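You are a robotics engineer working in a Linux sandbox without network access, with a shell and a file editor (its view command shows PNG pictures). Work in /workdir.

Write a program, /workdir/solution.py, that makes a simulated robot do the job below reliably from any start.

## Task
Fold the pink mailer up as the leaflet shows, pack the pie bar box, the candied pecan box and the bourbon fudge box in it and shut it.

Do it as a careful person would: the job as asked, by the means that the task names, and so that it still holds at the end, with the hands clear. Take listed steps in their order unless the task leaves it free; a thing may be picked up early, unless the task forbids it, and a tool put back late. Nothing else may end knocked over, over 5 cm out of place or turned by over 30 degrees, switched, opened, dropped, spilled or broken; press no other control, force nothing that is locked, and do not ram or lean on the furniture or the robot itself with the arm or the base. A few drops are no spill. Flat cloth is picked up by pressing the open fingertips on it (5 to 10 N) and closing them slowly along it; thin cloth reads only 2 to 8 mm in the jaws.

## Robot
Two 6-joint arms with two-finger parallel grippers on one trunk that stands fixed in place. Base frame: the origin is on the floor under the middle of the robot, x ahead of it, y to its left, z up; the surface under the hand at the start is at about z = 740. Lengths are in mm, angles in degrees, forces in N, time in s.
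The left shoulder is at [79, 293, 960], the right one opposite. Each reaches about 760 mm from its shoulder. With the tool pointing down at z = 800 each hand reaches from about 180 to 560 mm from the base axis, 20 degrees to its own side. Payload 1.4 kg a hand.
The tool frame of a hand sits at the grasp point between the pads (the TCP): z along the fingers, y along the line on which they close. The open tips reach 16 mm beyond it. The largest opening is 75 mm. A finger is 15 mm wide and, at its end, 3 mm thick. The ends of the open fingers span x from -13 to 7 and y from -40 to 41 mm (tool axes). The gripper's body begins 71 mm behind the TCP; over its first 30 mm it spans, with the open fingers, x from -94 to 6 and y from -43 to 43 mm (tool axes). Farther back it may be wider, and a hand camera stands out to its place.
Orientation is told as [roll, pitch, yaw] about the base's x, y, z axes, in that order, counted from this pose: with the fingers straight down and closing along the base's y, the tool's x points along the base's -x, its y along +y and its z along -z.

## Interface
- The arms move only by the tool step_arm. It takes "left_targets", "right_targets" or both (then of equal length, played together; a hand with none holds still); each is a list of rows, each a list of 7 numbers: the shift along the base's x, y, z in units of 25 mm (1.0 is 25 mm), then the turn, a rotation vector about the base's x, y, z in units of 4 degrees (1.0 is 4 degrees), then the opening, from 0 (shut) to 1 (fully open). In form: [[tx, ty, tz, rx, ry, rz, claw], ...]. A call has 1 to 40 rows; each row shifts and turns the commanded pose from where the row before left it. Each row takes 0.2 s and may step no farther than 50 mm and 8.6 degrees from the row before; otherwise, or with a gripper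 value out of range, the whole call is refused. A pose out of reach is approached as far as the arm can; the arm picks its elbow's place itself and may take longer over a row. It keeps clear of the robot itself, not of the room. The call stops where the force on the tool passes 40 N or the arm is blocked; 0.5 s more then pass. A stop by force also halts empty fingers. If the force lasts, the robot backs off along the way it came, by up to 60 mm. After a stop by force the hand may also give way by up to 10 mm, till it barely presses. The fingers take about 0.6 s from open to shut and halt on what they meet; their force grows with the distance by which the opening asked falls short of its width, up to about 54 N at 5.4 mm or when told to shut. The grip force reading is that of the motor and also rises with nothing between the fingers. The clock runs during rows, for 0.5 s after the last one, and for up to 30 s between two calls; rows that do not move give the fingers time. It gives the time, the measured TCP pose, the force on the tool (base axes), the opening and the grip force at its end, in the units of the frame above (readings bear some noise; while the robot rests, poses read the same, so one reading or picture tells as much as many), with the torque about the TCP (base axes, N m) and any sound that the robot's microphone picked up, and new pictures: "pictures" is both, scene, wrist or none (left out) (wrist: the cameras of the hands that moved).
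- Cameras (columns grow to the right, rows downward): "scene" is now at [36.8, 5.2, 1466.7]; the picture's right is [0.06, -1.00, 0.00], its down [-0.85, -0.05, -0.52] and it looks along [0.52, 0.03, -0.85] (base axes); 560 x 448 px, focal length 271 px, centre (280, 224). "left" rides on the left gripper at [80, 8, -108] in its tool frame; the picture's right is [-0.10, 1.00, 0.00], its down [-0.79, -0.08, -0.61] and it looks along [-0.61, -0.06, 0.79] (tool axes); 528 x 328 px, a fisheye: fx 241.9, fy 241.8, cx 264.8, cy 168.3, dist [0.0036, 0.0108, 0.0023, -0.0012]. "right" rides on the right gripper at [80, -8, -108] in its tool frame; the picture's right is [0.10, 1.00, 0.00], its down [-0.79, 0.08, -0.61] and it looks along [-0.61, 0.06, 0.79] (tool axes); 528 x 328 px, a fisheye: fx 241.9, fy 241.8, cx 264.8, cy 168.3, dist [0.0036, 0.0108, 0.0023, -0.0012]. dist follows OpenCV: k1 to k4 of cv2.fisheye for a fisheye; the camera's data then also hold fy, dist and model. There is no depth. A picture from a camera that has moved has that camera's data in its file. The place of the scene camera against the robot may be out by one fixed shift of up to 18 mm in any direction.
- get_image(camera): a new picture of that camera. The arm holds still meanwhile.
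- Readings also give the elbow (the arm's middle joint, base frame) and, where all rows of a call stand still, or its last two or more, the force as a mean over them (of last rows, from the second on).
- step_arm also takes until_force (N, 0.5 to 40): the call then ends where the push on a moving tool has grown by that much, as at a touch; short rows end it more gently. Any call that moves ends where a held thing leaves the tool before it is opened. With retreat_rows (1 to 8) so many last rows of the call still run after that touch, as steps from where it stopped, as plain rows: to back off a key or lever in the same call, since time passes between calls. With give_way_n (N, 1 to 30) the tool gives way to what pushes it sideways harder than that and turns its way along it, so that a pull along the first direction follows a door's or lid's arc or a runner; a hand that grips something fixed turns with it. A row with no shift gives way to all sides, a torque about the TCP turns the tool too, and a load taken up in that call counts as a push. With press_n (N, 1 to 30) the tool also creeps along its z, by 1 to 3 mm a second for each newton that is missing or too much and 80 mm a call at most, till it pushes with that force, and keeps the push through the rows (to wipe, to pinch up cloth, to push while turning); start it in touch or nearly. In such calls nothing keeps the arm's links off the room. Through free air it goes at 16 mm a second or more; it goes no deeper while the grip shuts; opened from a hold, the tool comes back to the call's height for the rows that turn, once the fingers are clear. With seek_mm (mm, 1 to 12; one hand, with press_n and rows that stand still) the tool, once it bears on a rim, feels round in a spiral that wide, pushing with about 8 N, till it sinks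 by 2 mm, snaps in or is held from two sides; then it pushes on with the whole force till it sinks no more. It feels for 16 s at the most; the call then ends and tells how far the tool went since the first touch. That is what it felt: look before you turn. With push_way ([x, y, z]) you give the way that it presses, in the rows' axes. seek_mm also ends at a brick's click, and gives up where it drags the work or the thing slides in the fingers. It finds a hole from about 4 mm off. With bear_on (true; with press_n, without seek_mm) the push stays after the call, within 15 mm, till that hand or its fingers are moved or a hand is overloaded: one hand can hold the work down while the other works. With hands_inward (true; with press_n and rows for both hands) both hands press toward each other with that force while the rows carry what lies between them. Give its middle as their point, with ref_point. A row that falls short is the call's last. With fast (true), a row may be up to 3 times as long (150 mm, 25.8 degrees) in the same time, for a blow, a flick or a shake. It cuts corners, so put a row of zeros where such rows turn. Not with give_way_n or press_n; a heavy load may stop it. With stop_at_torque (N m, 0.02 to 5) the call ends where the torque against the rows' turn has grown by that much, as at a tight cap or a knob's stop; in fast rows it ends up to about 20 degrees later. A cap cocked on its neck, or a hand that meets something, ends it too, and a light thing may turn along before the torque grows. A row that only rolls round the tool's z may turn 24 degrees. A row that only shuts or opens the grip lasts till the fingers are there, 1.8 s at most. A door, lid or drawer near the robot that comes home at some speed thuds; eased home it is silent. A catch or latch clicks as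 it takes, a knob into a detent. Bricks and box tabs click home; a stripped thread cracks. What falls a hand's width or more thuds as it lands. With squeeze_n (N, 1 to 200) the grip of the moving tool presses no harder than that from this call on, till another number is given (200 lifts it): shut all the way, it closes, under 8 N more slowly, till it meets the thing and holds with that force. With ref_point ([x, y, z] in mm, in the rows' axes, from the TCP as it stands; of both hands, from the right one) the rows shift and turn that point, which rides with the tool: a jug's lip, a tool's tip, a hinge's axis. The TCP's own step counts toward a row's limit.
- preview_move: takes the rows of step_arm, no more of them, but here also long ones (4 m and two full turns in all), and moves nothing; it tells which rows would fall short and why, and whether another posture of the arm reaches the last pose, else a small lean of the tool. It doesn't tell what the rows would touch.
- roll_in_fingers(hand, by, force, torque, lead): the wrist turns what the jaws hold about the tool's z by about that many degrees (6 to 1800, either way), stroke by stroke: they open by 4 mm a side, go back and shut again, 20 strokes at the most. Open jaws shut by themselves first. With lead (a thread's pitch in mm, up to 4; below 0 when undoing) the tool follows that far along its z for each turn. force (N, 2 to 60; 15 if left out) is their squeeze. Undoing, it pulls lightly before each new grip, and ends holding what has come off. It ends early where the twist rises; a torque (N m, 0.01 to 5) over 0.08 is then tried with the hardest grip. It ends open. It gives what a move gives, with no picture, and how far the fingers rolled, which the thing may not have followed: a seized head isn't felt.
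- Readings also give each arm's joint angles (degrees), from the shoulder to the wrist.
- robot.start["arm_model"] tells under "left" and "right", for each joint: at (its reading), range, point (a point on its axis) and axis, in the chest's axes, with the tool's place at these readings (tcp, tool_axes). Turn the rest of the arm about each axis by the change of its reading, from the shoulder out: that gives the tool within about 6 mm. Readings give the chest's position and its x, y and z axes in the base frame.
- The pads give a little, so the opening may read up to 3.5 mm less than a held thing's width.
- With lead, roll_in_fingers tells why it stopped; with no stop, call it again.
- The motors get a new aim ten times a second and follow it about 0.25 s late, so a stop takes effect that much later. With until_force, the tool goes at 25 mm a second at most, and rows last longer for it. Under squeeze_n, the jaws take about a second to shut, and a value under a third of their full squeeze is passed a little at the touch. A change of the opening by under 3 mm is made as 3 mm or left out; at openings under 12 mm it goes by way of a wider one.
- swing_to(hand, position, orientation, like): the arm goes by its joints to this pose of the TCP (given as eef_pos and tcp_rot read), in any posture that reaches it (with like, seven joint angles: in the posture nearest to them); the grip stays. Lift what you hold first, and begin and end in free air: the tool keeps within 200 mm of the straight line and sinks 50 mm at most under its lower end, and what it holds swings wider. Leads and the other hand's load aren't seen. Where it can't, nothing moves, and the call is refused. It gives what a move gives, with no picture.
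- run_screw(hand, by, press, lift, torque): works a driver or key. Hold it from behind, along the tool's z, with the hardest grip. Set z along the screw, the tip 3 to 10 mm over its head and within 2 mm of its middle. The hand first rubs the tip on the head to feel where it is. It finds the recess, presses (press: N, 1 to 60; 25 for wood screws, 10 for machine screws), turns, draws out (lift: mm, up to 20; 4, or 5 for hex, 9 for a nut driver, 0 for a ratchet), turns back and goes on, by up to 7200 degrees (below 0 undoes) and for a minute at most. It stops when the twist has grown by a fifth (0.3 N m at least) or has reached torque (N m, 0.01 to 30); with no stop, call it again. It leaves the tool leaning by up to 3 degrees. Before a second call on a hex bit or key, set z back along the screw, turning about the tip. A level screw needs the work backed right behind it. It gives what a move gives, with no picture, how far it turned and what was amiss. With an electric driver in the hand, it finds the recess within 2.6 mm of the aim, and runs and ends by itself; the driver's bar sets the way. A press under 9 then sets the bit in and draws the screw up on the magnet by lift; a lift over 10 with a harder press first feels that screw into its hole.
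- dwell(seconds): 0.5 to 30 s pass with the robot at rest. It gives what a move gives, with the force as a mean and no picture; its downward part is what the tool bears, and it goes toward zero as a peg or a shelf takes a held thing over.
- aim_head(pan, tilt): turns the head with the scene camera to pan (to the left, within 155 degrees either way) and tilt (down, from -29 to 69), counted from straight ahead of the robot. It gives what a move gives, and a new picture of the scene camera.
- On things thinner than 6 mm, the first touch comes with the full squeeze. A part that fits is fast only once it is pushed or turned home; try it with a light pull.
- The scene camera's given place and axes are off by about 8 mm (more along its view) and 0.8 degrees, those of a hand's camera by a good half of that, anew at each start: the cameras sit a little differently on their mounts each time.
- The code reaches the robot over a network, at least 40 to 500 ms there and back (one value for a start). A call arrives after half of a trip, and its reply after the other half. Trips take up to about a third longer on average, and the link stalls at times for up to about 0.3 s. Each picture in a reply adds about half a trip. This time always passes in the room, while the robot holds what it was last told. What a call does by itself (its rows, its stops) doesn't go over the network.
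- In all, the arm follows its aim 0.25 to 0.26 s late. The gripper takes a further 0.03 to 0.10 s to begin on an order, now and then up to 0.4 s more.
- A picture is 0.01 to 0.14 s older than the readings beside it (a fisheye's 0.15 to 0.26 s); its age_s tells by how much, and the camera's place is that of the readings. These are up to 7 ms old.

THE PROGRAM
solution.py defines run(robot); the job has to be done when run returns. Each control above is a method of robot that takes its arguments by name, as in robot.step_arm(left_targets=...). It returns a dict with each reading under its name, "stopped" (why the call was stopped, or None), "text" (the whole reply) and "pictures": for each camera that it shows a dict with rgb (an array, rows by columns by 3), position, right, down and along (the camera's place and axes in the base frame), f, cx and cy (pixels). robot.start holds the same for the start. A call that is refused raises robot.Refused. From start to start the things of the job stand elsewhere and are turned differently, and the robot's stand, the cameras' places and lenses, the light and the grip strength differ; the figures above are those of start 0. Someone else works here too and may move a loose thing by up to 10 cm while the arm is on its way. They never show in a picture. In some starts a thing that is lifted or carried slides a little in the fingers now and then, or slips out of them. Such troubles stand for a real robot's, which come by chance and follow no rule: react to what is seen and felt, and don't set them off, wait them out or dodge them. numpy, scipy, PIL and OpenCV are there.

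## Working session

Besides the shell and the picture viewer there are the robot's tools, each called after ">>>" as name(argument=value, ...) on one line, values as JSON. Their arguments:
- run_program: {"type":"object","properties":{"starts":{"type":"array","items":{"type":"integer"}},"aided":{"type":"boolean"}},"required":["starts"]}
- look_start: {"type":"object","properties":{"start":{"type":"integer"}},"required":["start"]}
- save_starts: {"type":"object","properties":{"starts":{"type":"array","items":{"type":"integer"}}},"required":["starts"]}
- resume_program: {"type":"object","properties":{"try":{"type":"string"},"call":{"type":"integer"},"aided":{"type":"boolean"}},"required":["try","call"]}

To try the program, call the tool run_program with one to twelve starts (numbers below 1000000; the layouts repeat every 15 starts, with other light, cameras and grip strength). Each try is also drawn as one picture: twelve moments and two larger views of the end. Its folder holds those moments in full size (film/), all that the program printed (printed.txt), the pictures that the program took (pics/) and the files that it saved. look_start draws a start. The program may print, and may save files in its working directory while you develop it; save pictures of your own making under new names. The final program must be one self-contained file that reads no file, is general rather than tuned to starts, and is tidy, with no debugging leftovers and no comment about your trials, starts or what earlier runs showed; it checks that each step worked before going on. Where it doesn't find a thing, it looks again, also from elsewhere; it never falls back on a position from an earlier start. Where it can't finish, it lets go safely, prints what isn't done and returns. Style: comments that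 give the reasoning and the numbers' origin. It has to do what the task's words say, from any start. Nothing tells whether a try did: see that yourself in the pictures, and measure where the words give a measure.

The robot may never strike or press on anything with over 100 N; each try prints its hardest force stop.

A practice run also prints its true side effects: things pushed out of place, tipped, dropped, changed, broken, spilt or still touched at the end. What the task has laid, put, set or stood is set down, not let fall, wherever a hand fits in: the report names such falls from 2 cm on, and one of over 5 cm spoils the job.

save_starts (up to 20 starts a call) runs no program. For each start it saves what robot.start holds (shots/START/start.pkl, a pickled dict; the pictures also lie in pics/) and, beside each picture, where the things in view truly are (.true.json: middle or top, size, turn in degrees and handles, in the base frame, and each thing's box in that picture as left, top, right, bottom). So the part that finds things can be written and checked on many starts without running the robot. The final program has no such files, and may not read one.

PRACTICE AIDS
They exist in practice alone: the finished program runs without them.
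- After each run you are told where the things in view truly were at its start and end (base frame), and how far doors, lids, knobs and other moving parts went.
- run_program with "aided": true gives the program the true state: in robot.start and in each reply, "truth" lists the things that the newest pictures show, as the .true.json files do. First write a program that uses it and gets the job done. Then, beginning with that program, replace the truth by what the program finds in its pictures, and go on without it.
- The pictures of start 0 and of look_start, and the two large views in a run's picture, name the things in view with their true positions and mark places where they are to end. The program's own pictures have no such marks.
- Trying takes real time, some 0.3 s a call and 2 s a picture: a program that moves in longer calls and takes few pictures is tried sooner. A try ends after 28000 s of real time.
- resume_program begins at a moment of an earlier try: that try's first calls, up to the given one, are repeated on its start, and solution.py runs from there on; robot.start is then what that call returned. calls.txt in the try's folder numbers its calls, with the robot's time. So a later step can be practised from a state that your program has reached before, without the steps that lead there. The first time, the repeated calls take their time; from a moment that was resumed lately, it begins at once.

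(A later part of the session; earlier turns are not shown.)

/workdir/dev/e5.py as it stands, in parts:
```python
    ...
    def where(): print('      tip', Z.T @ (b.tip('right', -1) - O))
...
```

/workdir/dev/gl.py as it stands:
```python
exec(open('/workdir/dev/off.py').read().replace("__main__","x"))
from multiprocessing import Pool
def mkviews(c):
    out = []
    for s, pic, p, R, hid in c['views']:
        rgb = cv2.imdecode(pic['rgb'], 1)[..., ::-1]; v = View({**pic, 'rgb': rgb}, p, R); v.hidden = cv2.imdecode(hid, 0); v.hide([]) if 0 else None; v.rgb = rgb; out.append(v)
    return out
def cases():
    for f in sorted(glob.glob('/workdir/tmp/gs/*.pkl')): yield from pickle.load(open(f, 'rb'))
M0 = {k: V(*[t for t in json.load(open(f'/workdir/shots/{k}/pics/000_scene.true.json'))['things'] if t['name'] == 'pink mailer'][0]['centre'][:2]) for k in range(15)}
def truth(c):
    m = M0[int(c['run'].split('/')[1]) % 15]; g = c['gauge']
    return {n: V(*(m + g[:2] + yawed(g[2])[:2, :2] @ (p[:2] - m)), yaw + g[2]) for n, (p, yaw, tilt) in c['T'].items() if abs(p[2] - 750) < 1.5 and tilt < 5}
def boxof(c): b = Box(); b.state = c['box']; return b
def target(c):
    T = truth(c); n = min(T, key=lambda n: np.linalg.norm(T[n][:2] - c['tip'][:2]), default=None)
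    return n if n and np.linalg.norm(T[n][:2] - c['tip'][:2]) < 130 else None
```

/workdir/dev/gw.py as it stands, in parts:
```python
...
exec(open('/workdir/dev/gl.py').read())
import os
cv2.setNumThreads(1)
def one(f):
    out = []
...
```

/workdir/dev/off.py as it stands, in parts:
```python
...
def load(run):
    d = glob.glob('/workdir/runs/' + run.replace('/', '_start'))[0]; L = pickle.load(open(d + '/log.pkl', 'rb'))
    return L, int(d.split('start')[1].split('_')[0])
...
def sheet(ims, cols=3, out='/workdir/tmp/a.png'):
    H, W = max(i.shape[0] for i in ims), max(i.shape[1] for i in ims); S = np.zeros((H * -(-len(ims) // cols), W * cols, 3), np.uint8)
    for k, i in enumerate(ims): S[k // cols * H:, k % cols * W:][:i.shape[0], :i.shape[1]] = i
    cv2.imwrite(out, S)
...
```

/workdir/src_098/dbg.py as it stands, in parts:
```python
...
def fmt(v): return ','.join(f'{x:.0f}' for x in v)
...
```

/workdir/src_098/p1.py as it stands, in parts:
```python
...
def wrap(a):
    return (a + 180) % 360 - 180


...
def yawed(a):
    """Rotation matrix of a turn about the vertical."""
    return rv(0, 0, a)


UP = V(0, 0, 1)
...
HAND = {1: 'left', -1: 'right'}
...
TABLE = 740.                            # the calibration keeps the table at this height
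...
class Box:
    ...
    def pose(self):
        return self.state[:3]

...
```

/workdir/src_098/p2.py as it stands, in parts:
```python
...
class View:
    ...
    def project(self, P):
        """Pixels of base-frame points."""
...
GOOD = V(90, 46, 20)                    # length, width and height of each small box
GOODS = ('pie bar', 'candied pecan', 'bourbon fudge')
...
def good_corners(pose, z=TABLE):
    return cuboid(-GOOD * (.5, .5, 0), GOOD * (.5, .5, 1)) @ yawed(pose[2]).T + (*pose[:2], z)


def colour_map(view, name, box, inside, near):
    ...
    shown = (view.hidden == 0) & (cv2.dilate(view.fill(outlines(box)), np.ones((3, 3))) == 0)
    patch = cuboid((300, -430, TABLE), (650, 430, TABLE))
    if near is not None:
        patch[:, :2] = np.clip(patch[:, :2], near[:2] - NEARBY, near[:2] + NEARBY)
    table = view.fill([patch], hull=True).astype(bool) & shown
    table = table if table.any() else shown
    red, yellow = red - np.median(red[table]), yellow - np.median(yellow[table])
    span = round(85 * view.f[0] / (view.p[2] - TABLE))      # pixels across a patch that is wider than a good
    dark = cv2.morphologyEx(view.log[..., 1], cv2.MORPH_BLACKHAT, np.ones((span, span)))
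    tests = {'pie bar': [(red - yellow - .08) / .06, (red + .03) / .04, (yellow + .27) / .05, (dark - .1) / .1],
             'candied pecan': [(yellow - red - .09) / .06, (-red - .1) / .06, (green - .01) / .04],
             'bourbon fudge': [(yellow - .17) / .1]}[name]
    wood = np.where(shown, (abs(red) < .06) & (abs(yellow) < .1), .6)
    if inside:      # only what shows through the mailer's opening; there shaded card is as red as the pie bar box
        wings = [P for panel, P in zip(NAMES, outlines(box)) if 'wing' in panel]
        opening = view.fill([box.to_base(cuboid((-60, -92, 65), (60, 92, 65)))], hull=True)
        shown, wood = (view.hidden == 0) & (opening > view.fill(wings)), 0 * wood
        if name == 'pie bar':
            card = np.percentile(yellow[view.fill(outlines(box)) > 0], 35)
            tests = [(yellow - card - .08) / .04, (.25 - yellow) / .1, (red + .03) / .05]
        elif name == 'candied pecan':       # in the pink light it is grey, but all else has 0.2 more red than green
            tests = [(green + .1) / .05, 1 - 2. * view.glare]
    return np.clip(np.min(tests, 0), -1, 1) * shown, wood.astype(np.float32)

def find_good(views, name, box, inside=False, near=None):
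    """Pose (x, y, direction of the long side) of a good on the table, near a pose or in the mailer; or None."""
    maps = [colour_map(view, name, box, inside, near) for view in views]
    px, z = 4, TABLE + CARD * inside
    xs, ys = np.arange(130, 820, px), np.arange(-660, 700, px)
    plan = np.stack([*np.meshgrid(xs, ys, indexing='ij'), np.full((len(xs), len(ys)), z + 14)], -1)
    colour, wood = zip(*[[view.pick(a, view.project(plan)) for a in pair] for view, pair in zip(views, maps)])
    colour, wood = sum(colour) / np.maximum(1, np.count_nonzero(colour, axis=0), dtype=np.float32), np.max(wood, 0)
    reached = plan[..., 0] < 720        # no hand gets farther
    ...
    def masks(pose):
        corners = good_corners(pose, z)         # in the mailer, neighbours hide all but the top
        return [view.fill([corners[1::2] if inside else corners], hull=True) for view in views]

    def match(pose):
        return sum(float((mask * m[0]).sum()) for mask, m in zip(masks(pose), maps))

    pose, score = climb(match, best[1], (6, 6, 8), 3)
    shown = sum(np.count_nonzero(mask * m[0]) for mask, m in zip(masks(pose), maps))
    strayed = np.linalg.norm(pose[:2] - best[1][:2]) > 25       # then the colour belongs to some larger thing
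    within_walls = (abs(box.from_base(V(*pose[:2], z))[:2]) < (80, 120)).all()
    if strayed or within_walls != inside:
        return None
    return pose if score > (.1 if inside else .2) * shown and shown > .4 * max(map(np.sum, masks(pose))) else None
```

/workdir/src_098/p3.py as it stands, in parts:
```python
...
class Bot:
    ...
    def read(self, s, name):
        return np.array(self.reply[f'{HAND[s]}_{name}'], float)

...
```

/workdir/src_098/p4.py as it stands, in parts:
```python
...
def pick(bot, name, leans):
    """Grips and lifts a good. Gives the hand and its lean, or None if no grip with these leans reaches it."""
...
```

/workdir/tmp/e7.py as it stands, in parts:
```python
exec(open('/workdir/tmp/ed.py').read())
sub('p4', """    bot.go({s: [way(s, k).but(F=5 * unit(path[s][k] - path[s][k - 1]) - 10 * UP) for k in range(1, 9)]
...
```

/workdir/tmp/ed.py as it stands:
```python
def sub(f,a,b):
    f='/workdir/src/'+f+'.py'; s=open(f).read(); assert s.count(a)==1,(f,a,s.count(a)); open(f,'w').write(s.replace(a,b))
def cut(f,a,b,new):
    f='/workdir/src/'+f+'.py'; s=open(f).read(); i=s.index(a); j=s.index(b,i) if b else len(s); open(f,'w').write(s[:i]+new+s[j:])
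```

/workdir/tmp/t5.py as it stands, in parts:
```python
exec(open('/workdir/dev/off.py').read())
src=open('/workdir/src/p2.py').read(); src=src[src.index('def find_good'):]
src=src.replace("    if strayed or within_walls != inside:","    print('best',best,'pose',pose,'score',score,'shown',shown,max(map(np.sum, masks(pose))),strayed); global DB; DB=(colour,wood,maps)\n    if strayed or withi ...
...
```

```bash
cd /workdir && cat > tmp/snap.py <<'E'
def snap_to_edges(view, pose):
    """Refines a good's pose in a close view. Its shadow may have its colour, but has no sharp edges all round."""
    rim, out = [], []
    for normal, along in ((V(s, 0, 0), V(0, 1, 0)) for s in HAND):
        pass
    for k in (0, 1):
        for s in HAND:
            normal = s * np.eye(3)[k]
            faces = (view.p - V(*pose[:2], TABLE)) @ yawed(pose[2]) @ normal > GOOD[k] / 2 + 10
            for z in (GOOD[2], 0)[:1 + faces]:
                rim += [GOOD * (normal / 2 + t * np.eye(3)[1 - k]) + z * UP for t in np.linspace(-.42, .42, 8)]
                out += [normal] * 8
    probes = np.array(rim) + np.multiply.outer([-E, E], out)
    shifts = np.mgrid[-32:33:2, -10:11:2, :1].reshape(3, -1).T @ yawed(pose[2]).T + (*pose[:2], TABLE)
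    best = []
    for yaw in pose[2] + np.arange(-12, 13, 2):
        uv = view.project(shifts[:, None, None] + probes @ yawed(yaw).T)
        inner, outer = view.pick(view.log, uv).transpose(1, 0, 2, 3)
        sharp = np.minimum(np.linalg.norm(inner - outer, axis=2), CAP).sum(1)
        best.append((sharp.max() / len(rim) / CAP, *shifts[sharp.argmax(), :2], yaw))
    G['q'] = max(best)[0]
    return V(*max(best)[1:])
E
cat > dev/gw2.py <<'E'
exec(open('/workdir/dev/gl.py').read()); exec(open('/workdir/tmp/snap.py').read())
cv2.setNumThreads(1)
R = pickle.load(open('/workdir/tmp/gw.pkl', 'rb'))
def err(p, T): return V(*((p - T)[:2] @ yawed(T[2])[:2, :2]), wrap(2 * (p[2] - T[2])) / 2)
def one(r):
    c, n, T, p = r
    if p is None: return None
    q = snap_to_edges(mkviews(c)[0], p); return err(p, T), err(q, T), G['q'], q
print('missed', [(r[0]['run'], r[0]['n'], r[1][:3]) for r in R if r[3] is None])
for E, CAP in eval(sys.argv[1]):
    t = time.time(); O = Pool(2).map(one, R); print('E', E, 'CAP', CAP, f'{time.time() - t:.0f}s')
    for n in GOODS:
        A = np.array([np.r_[o[0], o[1]] for o, r in zip(O, R) if o and r[1] == n])
        print('  ', n[:3], len(A), *[f'{k}: ' + ' / '.join(fmt(x) for x in np.percentile(abs(A[:, i:i + 3]), [50, 90, 100], axis=0)) for k, i in (('colour', 0), ('edges', 3))], sep='   ')
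    print('   q', np.percentile([o[2] for o in O if o], [0, 2, 10, 50]).round(2).tolist())
    for o, r in zip(O, R):
        if o and len(sys.argv) > 2 and max(abs(o[1] / (10, 8, 6)).max(), abs((o[1] - o[0]) / (8, 5, 6)).max()) > 1: print('     ', r[0]['run'], r[0]['n'], r[1][:3], fmt(o[0]), '->', fmt(o[1]), f'{o[2]:.2f}')
pickle.dump(O, open('/workdir/tmp/gw2.pkl', 'wb'))
E
OMP_NUM_THREADS=1 python3 dev/gw2.py "[(1.5,.3),(1.5,.6)]" v
```

```text
missed [('098/240', 289, 'pie')]
E 1.5 CAP 0.3 12s
     pie   103   colour: 3,2,1 / 11,7,2 / 26,45,9   edges: 3,2,1 / 8,6,2 / 13,45,3
     can   91   colour: 3,2,1 / 6,7,1 / 19,36,3   edges: 3,2,1 / 7,7,2 / 21,36,4
     bou   129   colour: 3,3,1 / 10,11,2 / 32,16,3   edges: 3,3,1 / 11,11,2 / 34,16,3
   q [0.3, 0.78, 0.83, 0.92]
      082/13 31 bou 0,13,-2 -> 0,13,-2 0.95
      082/14 18 pie 11,19,2 -> 11,19,2 1.00
      082/14 27 bou 11,1,1 -> 11,1,1 0.90
      082/5 18 bou -2,-9,2 -> -2,-9,0 0.90
      082/7 268 can 8,36,-2 -> 6,36,-2 0.84
      083/1 18 can 0,-17,3 -> 2,-17,1 0.82
      083/11 18 bou -12,14,0 -> -12,14,0 0.91
      083/29 18 pie 11,19,1 -> 11,19,-1 0.98
      083/29 27 bou 12,1,0 -> 12,1,2 0.87
      083/3 18 pie 11,5,1 -> 11,5,-1 1.00
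      083/6 18 bou -14,-9,-1 -> -14,-9,-1 0.94
      084/11 18 bou -12,14,0 -> -12,14,-2 0.92
      084/6 18 bou -14,-9,-1 -> -14,-9,1 0.96
      087/15 18 bou 2,10,2 -> 2,10,2 0.91
      087/15 27 pie -3,21,1 -> -1,21,1 0.84
      087/26 18 bou -11,13,0 -> -11,13,-2 0.88
      087/28 35 bou 3,12,-2 -> 3,12,0 0.94
      087/44 18 pie 11,19,1 -> 11,19,1 0.91
      087/44 27 bou 10,1,1 -> 10,1,3 0.96
      091/116 20 bou -32,16,-2 -> -34,16,0 0.95
      091/116 21 bou -13,14,-2 -> -13,14,-2 0.92
      091/116 22 bou -10,14,-1 -> -12,14,-1 0.90
      091/208 43 bou 2,13,-2 -> 2,13,-2 0.93
      091/211 20 can 1,-16,1 -> 3,-16,1 0.95
      092/208 43 bou 1,13,-2 -> 1,13,-2 0.92
      092/211 20 can 1,-16,1 -> 3,-16,1 0.99
      092/216 20 bou -14,-9,-1 -> -14,-9,-1 0.97
      092/219 31 pie 5,7,9 -> 2,2,1 0.96
      092/219 307 pie 16,7,9 -> -1,1,-1 0.85
      092/221 20 bou -11,15,-1 -> -11,15,-1 0.93
      098/235 305 bou -21,-7,-0 -> -23,-7,-0 0.87
      098/236 20 bou -12,14,-1 -> -12,14,-1 0.94
      098/238 34 bou 3,12,-2 -> 3,12,-2 0.90
      098/239 20 pie 11,19,1 -> 13,19,1 0.99
      098/240 20 bou 4,10,2 -> 2,10,2 0.92
      098/240 31 pie -0,21,1 -> -2,21,1 0.96
      098/240 43 pie -0,45,1 -> -2,45,1 0.89
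      098/240 44 pie -8,20,1 -> -8,20,1 0.87
      098/240 45 pie -6,17,1 -> -9,19,1 0.94
      098/240 299 pie -26,-4,3 -> -4,-1,1 0.89
      098/240 331 pie -26,-3,4 -> -2,-1,-0 0.79
      098/240 362 pie -26,-3,3 -> -2,0,1 0.82
      098/241 20 can 1,-13,1 -> 3,-13,1 0.98
      098/241 285 can 19,-8,-0 -> 21,-8,-0 0.85
E 1.5 CAP 0.6 13s
     pie   103   colour: 3,2,1 / 11,7,2 / 26,45,9   edges: 3,1,1 / 7,6,1 / 13,47,2
     can   91   colour: 3,2,1 / 6,7,1 / 19,36,3   edges: 3,2,0 / 7,7,1 / 19,38,3
     bou   129   colour: 3,3,1 / 10,11,2 / 32,16,3   edges: 3,3,1 / 11,10,2 / 34,16,2
   q [0.27, 0.58, 0.61, 0.7]
      082/13 31 bou 0,13,-2 -> 0,13,-2 0.65
      082/14 18 pie 11,19,2 -> 11,19,2 0.80
      082/14 27 bou 11,1,1 -> 11,1,1 0.77
      082/5 18 bou -2,-9,2 -> -2,-9,2 0.68
      082/7 268 can 8,36,-2 -> 9,38,-2 0.63
      083/1 18 can 0,-17,3 -> 2,-17,3 0.58
      083/11 18 bou -12,14,0 -> -12,14,0 0.60
      083/29 18 pie 11,19,1 -> 11,19,1 0.84
      083/3 18 pie 11,5,1 -> 11,5,1 0.83
      083/6 18 bou -14,-9,-1 -> -14,-9,-1 0.69
      084/11 18 bou -12,14,0 -> -12,14,0 0.63
      084/6 18 bou -14,-9,-1 -> -12,-9,-1 0.67
      087/15 18 bou 2,10,2 -> 2,10,2 0.71
      087/15 27 pie -3,21,1 -> -1,21,1 0.66
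      087/18 18 pie 12,7,1 -> 12,7,1 0.68
      087/26 18 bou -11,13,0 -> -11,13,0 0.62
      087/28 35 bou 3,12,-2 -> 3,12,-2 0.76
      087/44 18 pie 11,19,1 -> 11,19,1 0.77
      087/44 27 bou 10,1,1 -> 10,1,1 0.69
      091/116 20 bou -32,16,-2 -> -34,16,-2 0.79
      091/116 21 bou -13,14,-2 -> -13,14,-2 0.70
      091/116 22 bou -10,14,-1 -> -12,14,-1 0.67
      091/208 43 bou 2,13,-2 -> 2,13,-2 0.77
      091/211 20 can 1,-16,1 -> 3,-16,1 0.70
      092/208 43 bou 1,13,-2 -> 1,13,-2 0.73
      092/211 20 can 1,-16,1 -> 3,-16,1 0.73
      092/216 20 bou -14,-9,-1 -> -14,-9,-1 0.73
      092/219 31 pie 5,7,9 -> 2,2,-1 0.74
      092/219 307 pie 16,7,9 -> -1,1,-1 0.66
      092/221 20 bou -11,15,-1 -> -11,15,-1 0.69
      098/235 305 bou -21,-7,-0 -> -21,-7,-0 0.70
      098/236 20 bou -12,14,-1 -> -12,14,-1 0.63
      098/238 34 bou 3,12,-2 -> 19,11,0 0.66
      098/239 20 pie 11,19,1 -> 13,19,1 0.77
      098/240 20 bou 4,10,2 -> 4,10,2 0.77
      098/240 31 pie -0,21,1 -> -0,21,1 0.71
      098/240 43 pie -0,45,1 -> -0,47,1 0.65
      098/240 44 pie -8,20,1 -> -8,20,1 0.72
      098/240 45 pie -6,17,1 -> -7,19,1 0.75
      098/240 299 pie -26,-4,3 -> -2,-1,1 0.65
      098/240 331 pie -26,-3,4 -> -2,-1,2 0.63
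      098/240 362 pie -26,-3,3 -> -2,0,1 0.67
      098/241 20 can 1,-13,1 -> 1,-13,1 0.75
      098/241 285 can 19,-8,-0 -> 19,-8,-0 0.62
```

```bash
cd /workdir && OMP_NUM_THREADS=1 python3 dev/gw2.py "[(1.5,.3)]" >/dev/null; cat > tmp/t10.py <<'E'
exec(open('/workdir/dev/gl.py').read())
R = pickle.load(open('/workdir/tmp/gw.pkl', 'rb')); O=pickle.load(open('/workdir/tmp/gw2.pkl', 'rb'))
K=sorted([k for k,o in enumerate(O) if o],key=lambda k:O[k][2])[:3]+[k for k,r in enumerate(R) if (r[0]['run'],r[0]['n']) in (('098/235',305),('098/241',285),('082/7',268))]
ims=[]
for k in K:
    c,n,T,p=R[k]; v=mkviews(c)[0]; im=np.ascontiguousarray(v.rgb[...,::-1])
    for q,col in ((T,(0,255,0)),(O[k][3],(255,0,0))): cv2.polylines(im,[cv2.convexHull(np.round(v.project(good_corners(q))).astype(np.int32))],True,col)
    cv2.putText(im,f"{c['run']} {c['n']} {O[k][2]:.2f}",(4,316),0,.55,(0,255,255),2); ims.append(im)
sheet(ims,3)
E
python3 tmp/t10.py; grep -A8 "^305 pick" runs/098_start235/trace.txt | cut -c1-140;  grep -A8 "^285 pick" runs/098_start241/trace.txt | cut -c1-140
```

```text
305 pick:986 r[23,-411,73]F[-0,1,1]w72 M[395,0,-5] fr90 ba89 li-24 tu44 Rwi95 Rou90 Rto86 Rin94
306 pick:986 r[70,-400,73]F[-0,-0,1]w72 M[395,0,-5] fr90 ba89 li-24 tu44 Rwi95 Rou90 Rto86 Rin94
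307 pick:986 r[101,-388,74]F[-0,-0,1]w72 M[395,0,-5] fr90 ba89 li-24 tu44 Rwi95 Rou90 Rto86 Rin94
308 pick:998 r[92,-389,12]F[-2,-1,2]w72
309 pick:999 r[92,-389,12]F[2,-1,2]w46
310 pick:1000 r[91,-389,44]F[-0,-0,-4]w46
311 pack:1582 r[-14,-0,46]F[-1,0,-0]w46
312 lower:1017 l[-175,532,210]F[1,0,1]w0 r[-14,0,17]F[-1,-1,2]w46 stopped in row 8 (right hand): the force on the tool changed by as much as
  ! 312 lower:1017 stopped in row 8 (right hand): the force on the tool changed by as much as was asked; the commanded 
285 pick:986 l[140,425,72]F[-1,1,2]w72 M[393,-2,-4] ba89 li-27 tu43 Lwi95 Lto82 Lin98
286 pick:986 l[177,425,73]F[-0,1,1]w72 M[393,-2,-4] ba89 li-27 tu43 Lwi95 Lto82 Lin98
287 pick:986 l[236,420,67]F[10,3,-1]w72 M[393,-2,-4] ba89 li-27 tu43 Lwi95 Lto82 Lin98
288 pick:998 l[242,420,12]F[-0,0,1]w72
289 pick:999 l[242,421,10]F[1,1,0]w45
290 pick:1000 l[243,420,41]F[9,2,-2]w45
291 pack:1582 l[-12,-31,44]F[-1,-0,0]w45
292 lower:1017 l[-12,-30,10]F[-0,-0,0]w45
293 pack:1597 l[-56,202,152]F[2,-1,-1]w53
```

View /workdir/tmp/a.png

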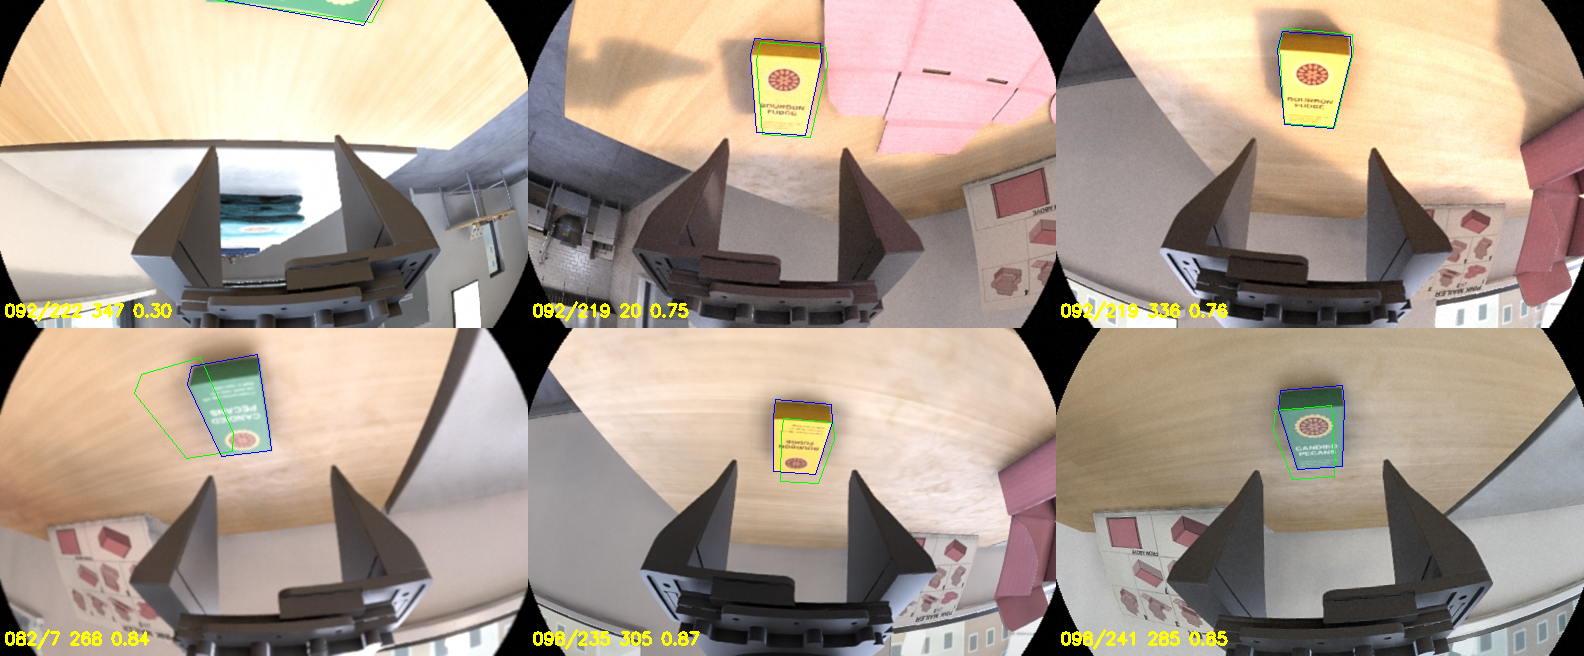

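```bash
cd /workdir && cat > dev/gh.py <<'E'
# gh.py NAME : head cases, share statistics
exec(open('/workdir/dev/gl.py').read())
src=open('/workdir/src/p2.py').read(); src=src[src.index('def find_good'):]
src=src.replace("    if strayed or within_walls != inside:","    return pose, float(best[0]), score / max(shown, 1), shown / max(1, max(map(np.sum, masks(pose)))), strayed or within_walls != inside\n    if 0:")
exec(src); cv2.setNumThreads(1)
names = [n for n in GOODS if n[:3] in sys.argv[1]]
def one(f):
    out = []
    for c in pickle.load(open(f, 'rb')):
        if c['kind'] != 'head' or c['run'] < sys.argv[2]: continue
        vs = mkviews(c); T = truth(c)
        for n in names: out.append((c['run'], c['n'], n, T.get(n), *find_good(vs, n, boxof(c))))
    return out
R = sum(Pool(2).map(one, sorted(glob.glob('/workdir/tmp/gs/*.pkl')), 1), []); pickle.dump(R, open('/workdir/tmp/gh.pkl', 'wb'))
for n in names:
    Q = [r for r in R if r[2] == n]
    right = [r for r in Q if r[3] is not None and np.linalg.norm((r[4] - r[3])[:2]) < 35]; wrong = [r for r in Q if not any(r is x for x in right)]
    print(n, 'right', len(right), 'share', np.percentile([r[6] for r in right], [0, 2, 5, 10, 50]).round(2).tolist(), 'best', np.percentile([r[5] for r in right], [0, 2, 5, 10, 50]).round(2).tolist())
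    for r in sorted(right, key=lambda r: r[6])[:8] + [r for r in right if r[8] or r[7] < .4]: print('   low', r[0], r[1], fmt(r[4]), *[f'{x:.2f}' for x in r[5:]])
    print('  wrong', len(wrong))
    for r in sorted([r for r in wrong if not r[8] and r[7] > .4], key=lambda r: -r[6])[:14]: print('   high', r[0], r[1], fmt(r[4]), 'T', r[3] is not None and fmt(r[3]), *[f'{x:.2f}' for x in r[5:]])
    for r in wrong:
        if r[3] is not None: print('   missed', r[0], r[1], fmt(r[4]), 'T', fmt(r[3]), *[f'{x:.2f}' for x in r[5:]])
E
time OMP_NUM_THREADS=1 python3 dev/gh.py pie 09
```

```text
pie bar right 179 share [-0.01, 0.01, 0.12, 0.17, 0.49] best [2.08, 2.23, 2.31, 2.37, 2.93]
   low 098/237 402 378,404,0 2.21 -0.01 1.81 0.00
   low 098/237 363 384,405,4 2.23 -0.01 1.76 0.00
   low 098/237 57 379,404,2 2.08 -0.01 1.78 0.00
   low 098/237 389 381,404,0 2.24 0.01 1.80 0.00
   low 098/237 327 384,404,-8 2.27 0.01 1.80 0.00
   low 098/237 376 382,404,8 2.24 0.02 1.81 0.00
   low 098/237 341 384,405,5 2.24 0.03 1.80 0.00
   low 098/237 368 381,410,0 2.32 0.09 2.17 0.00
  wrong 88
real	2m9.926s
user	4m13.615s
sys	0m2.057s
```

```bash
cd /workdir && cat > tmp/t11.py <<'E'
import pickle, numpy as np
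R=pickle.load(open('/workdir/tmp/gh.pkl','rb'))
W=[r for r in R if r[3] is None]
print(np.percentile([r[5] for r in W],[0,10,50,90,100]).round(2), np.percentile([r[6] for r in W],[0,10,50,90,100]).round(2), sum(r[8] for r in W))
for r in sorted(W,key=lambda r:-r[5])[:12]: print(r[0],r[1],r[4].round(),*[f'{x:.2f}' for x in r[5:]])
for r in [r for r in W if not r[8]][:12]: print(' ns',r[0],r[1],r[4].round(),*[f'{x:.2f}' for x in r[5:]])
E
python3 tmp/t11.py
```

```text
[1.06 1.09 1.1  2.02 2.08] [0.   0.   0.21 1.   1.  ] 61
092/222 346 [378. -98.  -6.] 2.08 0.52 0.35 1.00
092/222 399 [377. -98.  -3.] 2.07 0.49 0.35 1.00
092/222 359 [ 391. -102.   -8.] 2.07 0.45 0.42 1.00
092/222 332 [ 378. -101.   -8.] 2.07 0.41 0.44 1.00
092/222 386 [381. -98.  -4.] 2.06 0.57 0.27 1.00
092/222 373 [377. -98.  -6.] 2.06 0.48 0.31 1.00
092/220 285 [380. -96.  -2.] 2.03 0.59 0.20 1.00
092/222 363 [ 392. -101.   -4.] 2.03 0.45 0.40 1.00
092/222 336 [368. -98. -12.] 2.02 0.35 0.37 1.00
092/222 377 [ 368. -100.   -8.] 2.02 0.22 0.46 1.00
092/219 318 [ 354. -103.  148.] 2.02 0.14 0.43 1.00
092/222 390 [360. -96. 160.] 2.02 0.24 0.40 1.00
 ns 091/208 295 [654.  46.  84.] 1.09 0.00 0.00 0.00
 ns 091/208 311 [654.  46.  84.] 1.09 0.00 0.00 0.00
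 ns 091/212 310 [ 616. -110.   -4.] 1.12 0.42 0.05 0.00
 ns 091/212 326 [658.  48.  84.] 1.09 0.00 0.00 0.00
 ns 091/213 301 [626. -98.   0.] 1.10 0.00 0.00 0.00
 ns 091/213 317 [622. -98.   0.] 1.10 0.00 0.00 0.00
 ns 092/202 328 [650.  58.  96.] 1.11 0.00 0.00 0.00
 ns 092/202 344 [644.  60.  84.] 1.10 0.00 0.00 0.00
 ns 092/208 295 [650.  50.  96.] 1.09 0.00 0.00 0.00
 ns 092/208 311 [624. -92.   0.] 1.09 0.00 0.00 0.00
 ns 092/215 289 [638.  82.   0.] 1.10 0.00 0.00 0.00
 ns 092/215 305 [642.  76.  -6.] 1.10 0.46 0.01 0.00
```

```bash
cd /workdir && python3 - <<'E'
p='/workdir/dev/gh.py'; s=open(p).read()
s=s.replace("src=open('/workdir/src/p2.py').read(); src=src[src.index('def find_good'):]","import os\nsrc=open('/workdir/src/p2.py').read(); src=src[src.index('def colour_map'):]\nif os.environ.get('X'): exec(open(os.environ['X']).read())")
s+='''    W = [r for r in wrong if r[3] is None and not r[8]]
    if W: print('  absent best', np.percentile([r[5] for r in W], [50, 90, 100]).round(2).tolist())
    print('  err', np.percentile([abs(np.r_[(r[4] - r[3])[:2], wrap(2 * (r[4] - r[3])[2]) / 2]) for r in right if r[1] > 100], [50, 90, 100], axis=0).round(0).tolist())
'''
open(p,'w').write(s)
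E
cat > tmp/xa.py <<'E'
old=src[src.index("    red, yellow = red - np.median"):src.index("    dark = ")]
src=src.replace(old,'''    span = round(85 * view.f[0] / (view.p[2] - TABLE))
    def relative(a):
        a = a - np.median(a[table])
        local = cv2.medianBlur(np.clip(128 + 250 * a * shown, 0, 255).astype(np.uint8), 2 * span + 1)
        return a - K * (local - 128.) / 250
    red, yellow = (relative(a).astype(np.float32) for a in (red, yellow))
''')
K=float(os.environ['K'])
E
for K in .5 1; do echo K $K; K=$K X=tmp/xa.py OMP_NUM_THREADS=1 python3 dev/gh.py pie 09; done
```

```text
K .5
pie bar right 178 share [0.33, 0.35, 0.36, 0.41, 0.52] best [2.45, 2.67, 2.68, 2.75, 3.07]
   low 098/237 363 384,404,6 2.67 0.33 1.80 0.00
   low 098/237 402 384,404,4 2.68 0.33 1.79 0.00
   low 098/237 327 384,404,-8 2.68 0.33 1.80 0.00
   low 098/237 389 381,404,0 2.66 0.35 1.80 0.00
   low 098/237 376 384,404,8 2.68 0.35 1.79 0.00
   low 098/237 385 384,404,-4 2.66 0.35 1.59 0.00
   low 098/237 53 380,402,-4 2.80 0.35 1.58 0.00
   low 098/238 287 406,414,168 3.10 0.35 1.78 0.00
  wrong 89
   high 098/237 57 734,-134,82 T 379,409,-1 2.69 1.00 2.37 0.00
   high 098/240 404 724,220,76 T False 2.76 0.97 2.54 0.00
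   high 098/240 421 724,221,80 T False 2.75 0.97 2.52 0.00
   high 092/216 320 710,214,76 T False 2.77 0.97 2.50 0.00
   high 092/216 337 706,213,74 T False 2.79 0.96 2.52 0.00
   high 092/222 332 519,375,16 T False 2.28 0.29 1.35 0.00
   high 092/222 399 520,375,16 T False 2.28 0.27 1.39 0.00
   high 092/222 386 520,375,16 T False 2.29 0.27 1.36 0.00
   high 092/222 346 517,375,12 T False 2.27 0.26 1.39 0.00
   high 092/222 373 517,375,8 T False 2.28 0.25 1.46 0.00
   high 092/222 359 514,372,8 T False 2.28 0.21 1.50 0.00
   high 092/222 390 512,374,16 T False 2.32 0.04 2.57 0.00
   high 092/222 363 514,372,16 T False 2.29 0.03 2.55 0.00
   high 092/222 336 510,373,8 T False 2.30 0.02 2.51 0.00
   missed 098/237 57 734,-134,82 T 379,409,-1 2.69 1.00 2.37 0.00
  absent best [1.11, 2.51, 2.79]
  err [[3.0, 5.0, 1.0], [6.0, 10.0, 6.0], [12.0, 13.0, 11.0]]
K 1
pie bar right 178 share [0.35, 0.38, 0.41, 0.43, 0.52] best [2.74, 2.76, 2.77, 2.79, 3.07]
   low 098/238 33 410,414,154 3.03 0.35 2.20 0.00
   low 098/238 52 409,415,152 3.06 0.36 2.23 0.00
   low 098/238 287 406,414,168 3.13 0.37 1.78 0.00
   low 098/238 29 413,414,168 3.16 0.37 1.82 0.00
   low 098/238 48 409,413,164 3.16 0.39 1.90 0.00
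   low 092/215 19 432,406,20 3.08 0.39 2.22 0.00
   low 098/227 296 528,406,1 3.05 0.41 2.24 0.00
   low 092/215 277 431,407,12 3.09 0.41 2.26 0.00
   low 092/222 41 371,391,120 2.86 0.81 2.23 1.00
  wrong 89
   high 098/240 421 726,222,76 T False 2.88 0.94 2.48 0.00
   high 092/216 320 710,214,76 T False 2.92 0.94 2.50 0.00
   high 098/240 404 726,221,76 T False 2.87 0.94 2.53 0.00
   high 092/216 337 708,210,76 T False 2.94 0.94 2.54 0.00
   high 092/222 346 516,374,16 T False 2.36 0.45 1.51 0.00
   high 092/222 332 518,374,16 T False 2.36 0.45 1.47 0.00
   high 092/222 399 516,372,16 T False 2.37 0.42 1.62 0.00
   high 092/222 386 514,372,20 T False 2.38 0.41 1.67 0.00
   high 092/222 359 515,373,13 T False 2.35 0.41 1.48 0.00
   high 092/222 373 513,372,16 T False 2.38 0.38 1.62 0.00
   high 092/222 390 513,369,17 T False 2.71 0.26 2.43 0.00
   high 092/222 377 511,369,9 T False 2.70 0.23 2.45 0.00
   high 092/222 336 508,368,13 T False 2.69 0.22 2.41 0.00
   high 092/222 363 508,368,8 T False 2.69 0.22 2.28 0.00
   missed 091/108 51 745,164,82 T 509,408,178 2.54 0.99 2.24 1.00
  absent best [1.96, 2.75, 2.94]
  err [[3.0, 5.0, 1.0], [7.0, 12.0, 5.0], [10.0, 22.0, 32.0]]
```

```bash
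cd /workdir && cat > tmp/e.py <<'E'
exec(open('/workdir/tmp/ed.py').read())
sub('p2','''    dark = cv2.morphologyEx(view.log[..., 1], cv2.MORPH_BLACKHAT, np.ones((span, span)))
''','''    dark = cv2.morphologyEx(view.log[..., 1], cv2.MORPH_BLACKHAT, np.ones((span, span)))
    wood = np.where(shown, (abs(red) < .06) & (abs(yellow) < .1), .6)
    if name == 'pie bar' and near is None and not inside:
        # In a patch of sun it pales, by about half the red that the wood round it has lost.
        red = red + cv2.medianBlur(np.clip(-500 * red * shown, 0, 255).astype(np.uint8), 2 * span + 1) / np.float32(1000)
''')
sub('p2','''[name]
    wood = np.where(shown, (abs(red) < .06) & (abs(yellow) < .1), .6)
''','''[name]
''')
E
python3 tmp/e.py && OMP_NUM_THREADS=1 python3 dev/gh.py pie 09
```

```text
pie bar right 179 share [0.36, 0.37, 0.38, 0.42, 0.57] best [2.4, 2.43, 2.48, 2.56, 2.92]
   low 098/237 323 384,404,-2 2.61 0.36 1.60 0.00
   low 098/237 385 383,406,-6 2.59 0.36 1.59 0.00
   low 098/237 372 382,404,-2 2.59 0.36 1.60 0.00
   low 098/237 359 381,404,-4 2.58 0.37 1.57 0.00
   low 098/237 337 384,406,-1 2.60 0.37 1.58 0.00
   low 098/237 363 384,404,6 2.55 0.37 1.80 0.00
   low 098/237 57 374,404,-8 2.44 0.37 1.81 0.00
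   low 098/237 402 378,404,0 2.53 0.38 1.81 0.00
  wrong 88
   high 092/222 332 517,374,16 T False 2.12 0.41 1.48 0.00
   high 092/222 386 517,372,13 T False 2.13 0.37 1.56 0.00
   high 092/222 359 514,373,16 T False 2.11 0.36 1.50 0.00
   high 092/222 346 514,372,16 T False 2.11 0.36 1.61 0.00
   high 092/222 399 514,370,16 T False 2.13 0.34 1.73 0.00
   high 092/222 373 513,370,17 T False 2.09 0.33 1.72 0.00
   high 092/222 390 504,366,8 T False 2.24 0.19 2.24 0.00
   high 092/222 377 507,369,8 T False 2.25 0.19 2.36 0.00
   high 092/222 336 510,369,8 T False 2.23 0.19 2.44 0.00
   high 092/222 363 502,372,0 T False 2.20 0.14 2.36 0.00
   high 092/222 382 504,363,4 T False 2.31 0.12 2.31 0.00
   high 092/222 369 504,364,8 T False 2.31 0.11 2.30 0.00
   high 092/222 328 498,360,6 T False 2.30 0.11 2.28 0.00
   high 092/222 395 501,363,8 T False 2.31 0.11 2.32 0.00
  absent best [1.11, 2.29, 2.31]
  err [[3.0, 6.0, 1.0], [6.0, 10.0, 6.0], [11.0, 16.0, 13.0]]
```

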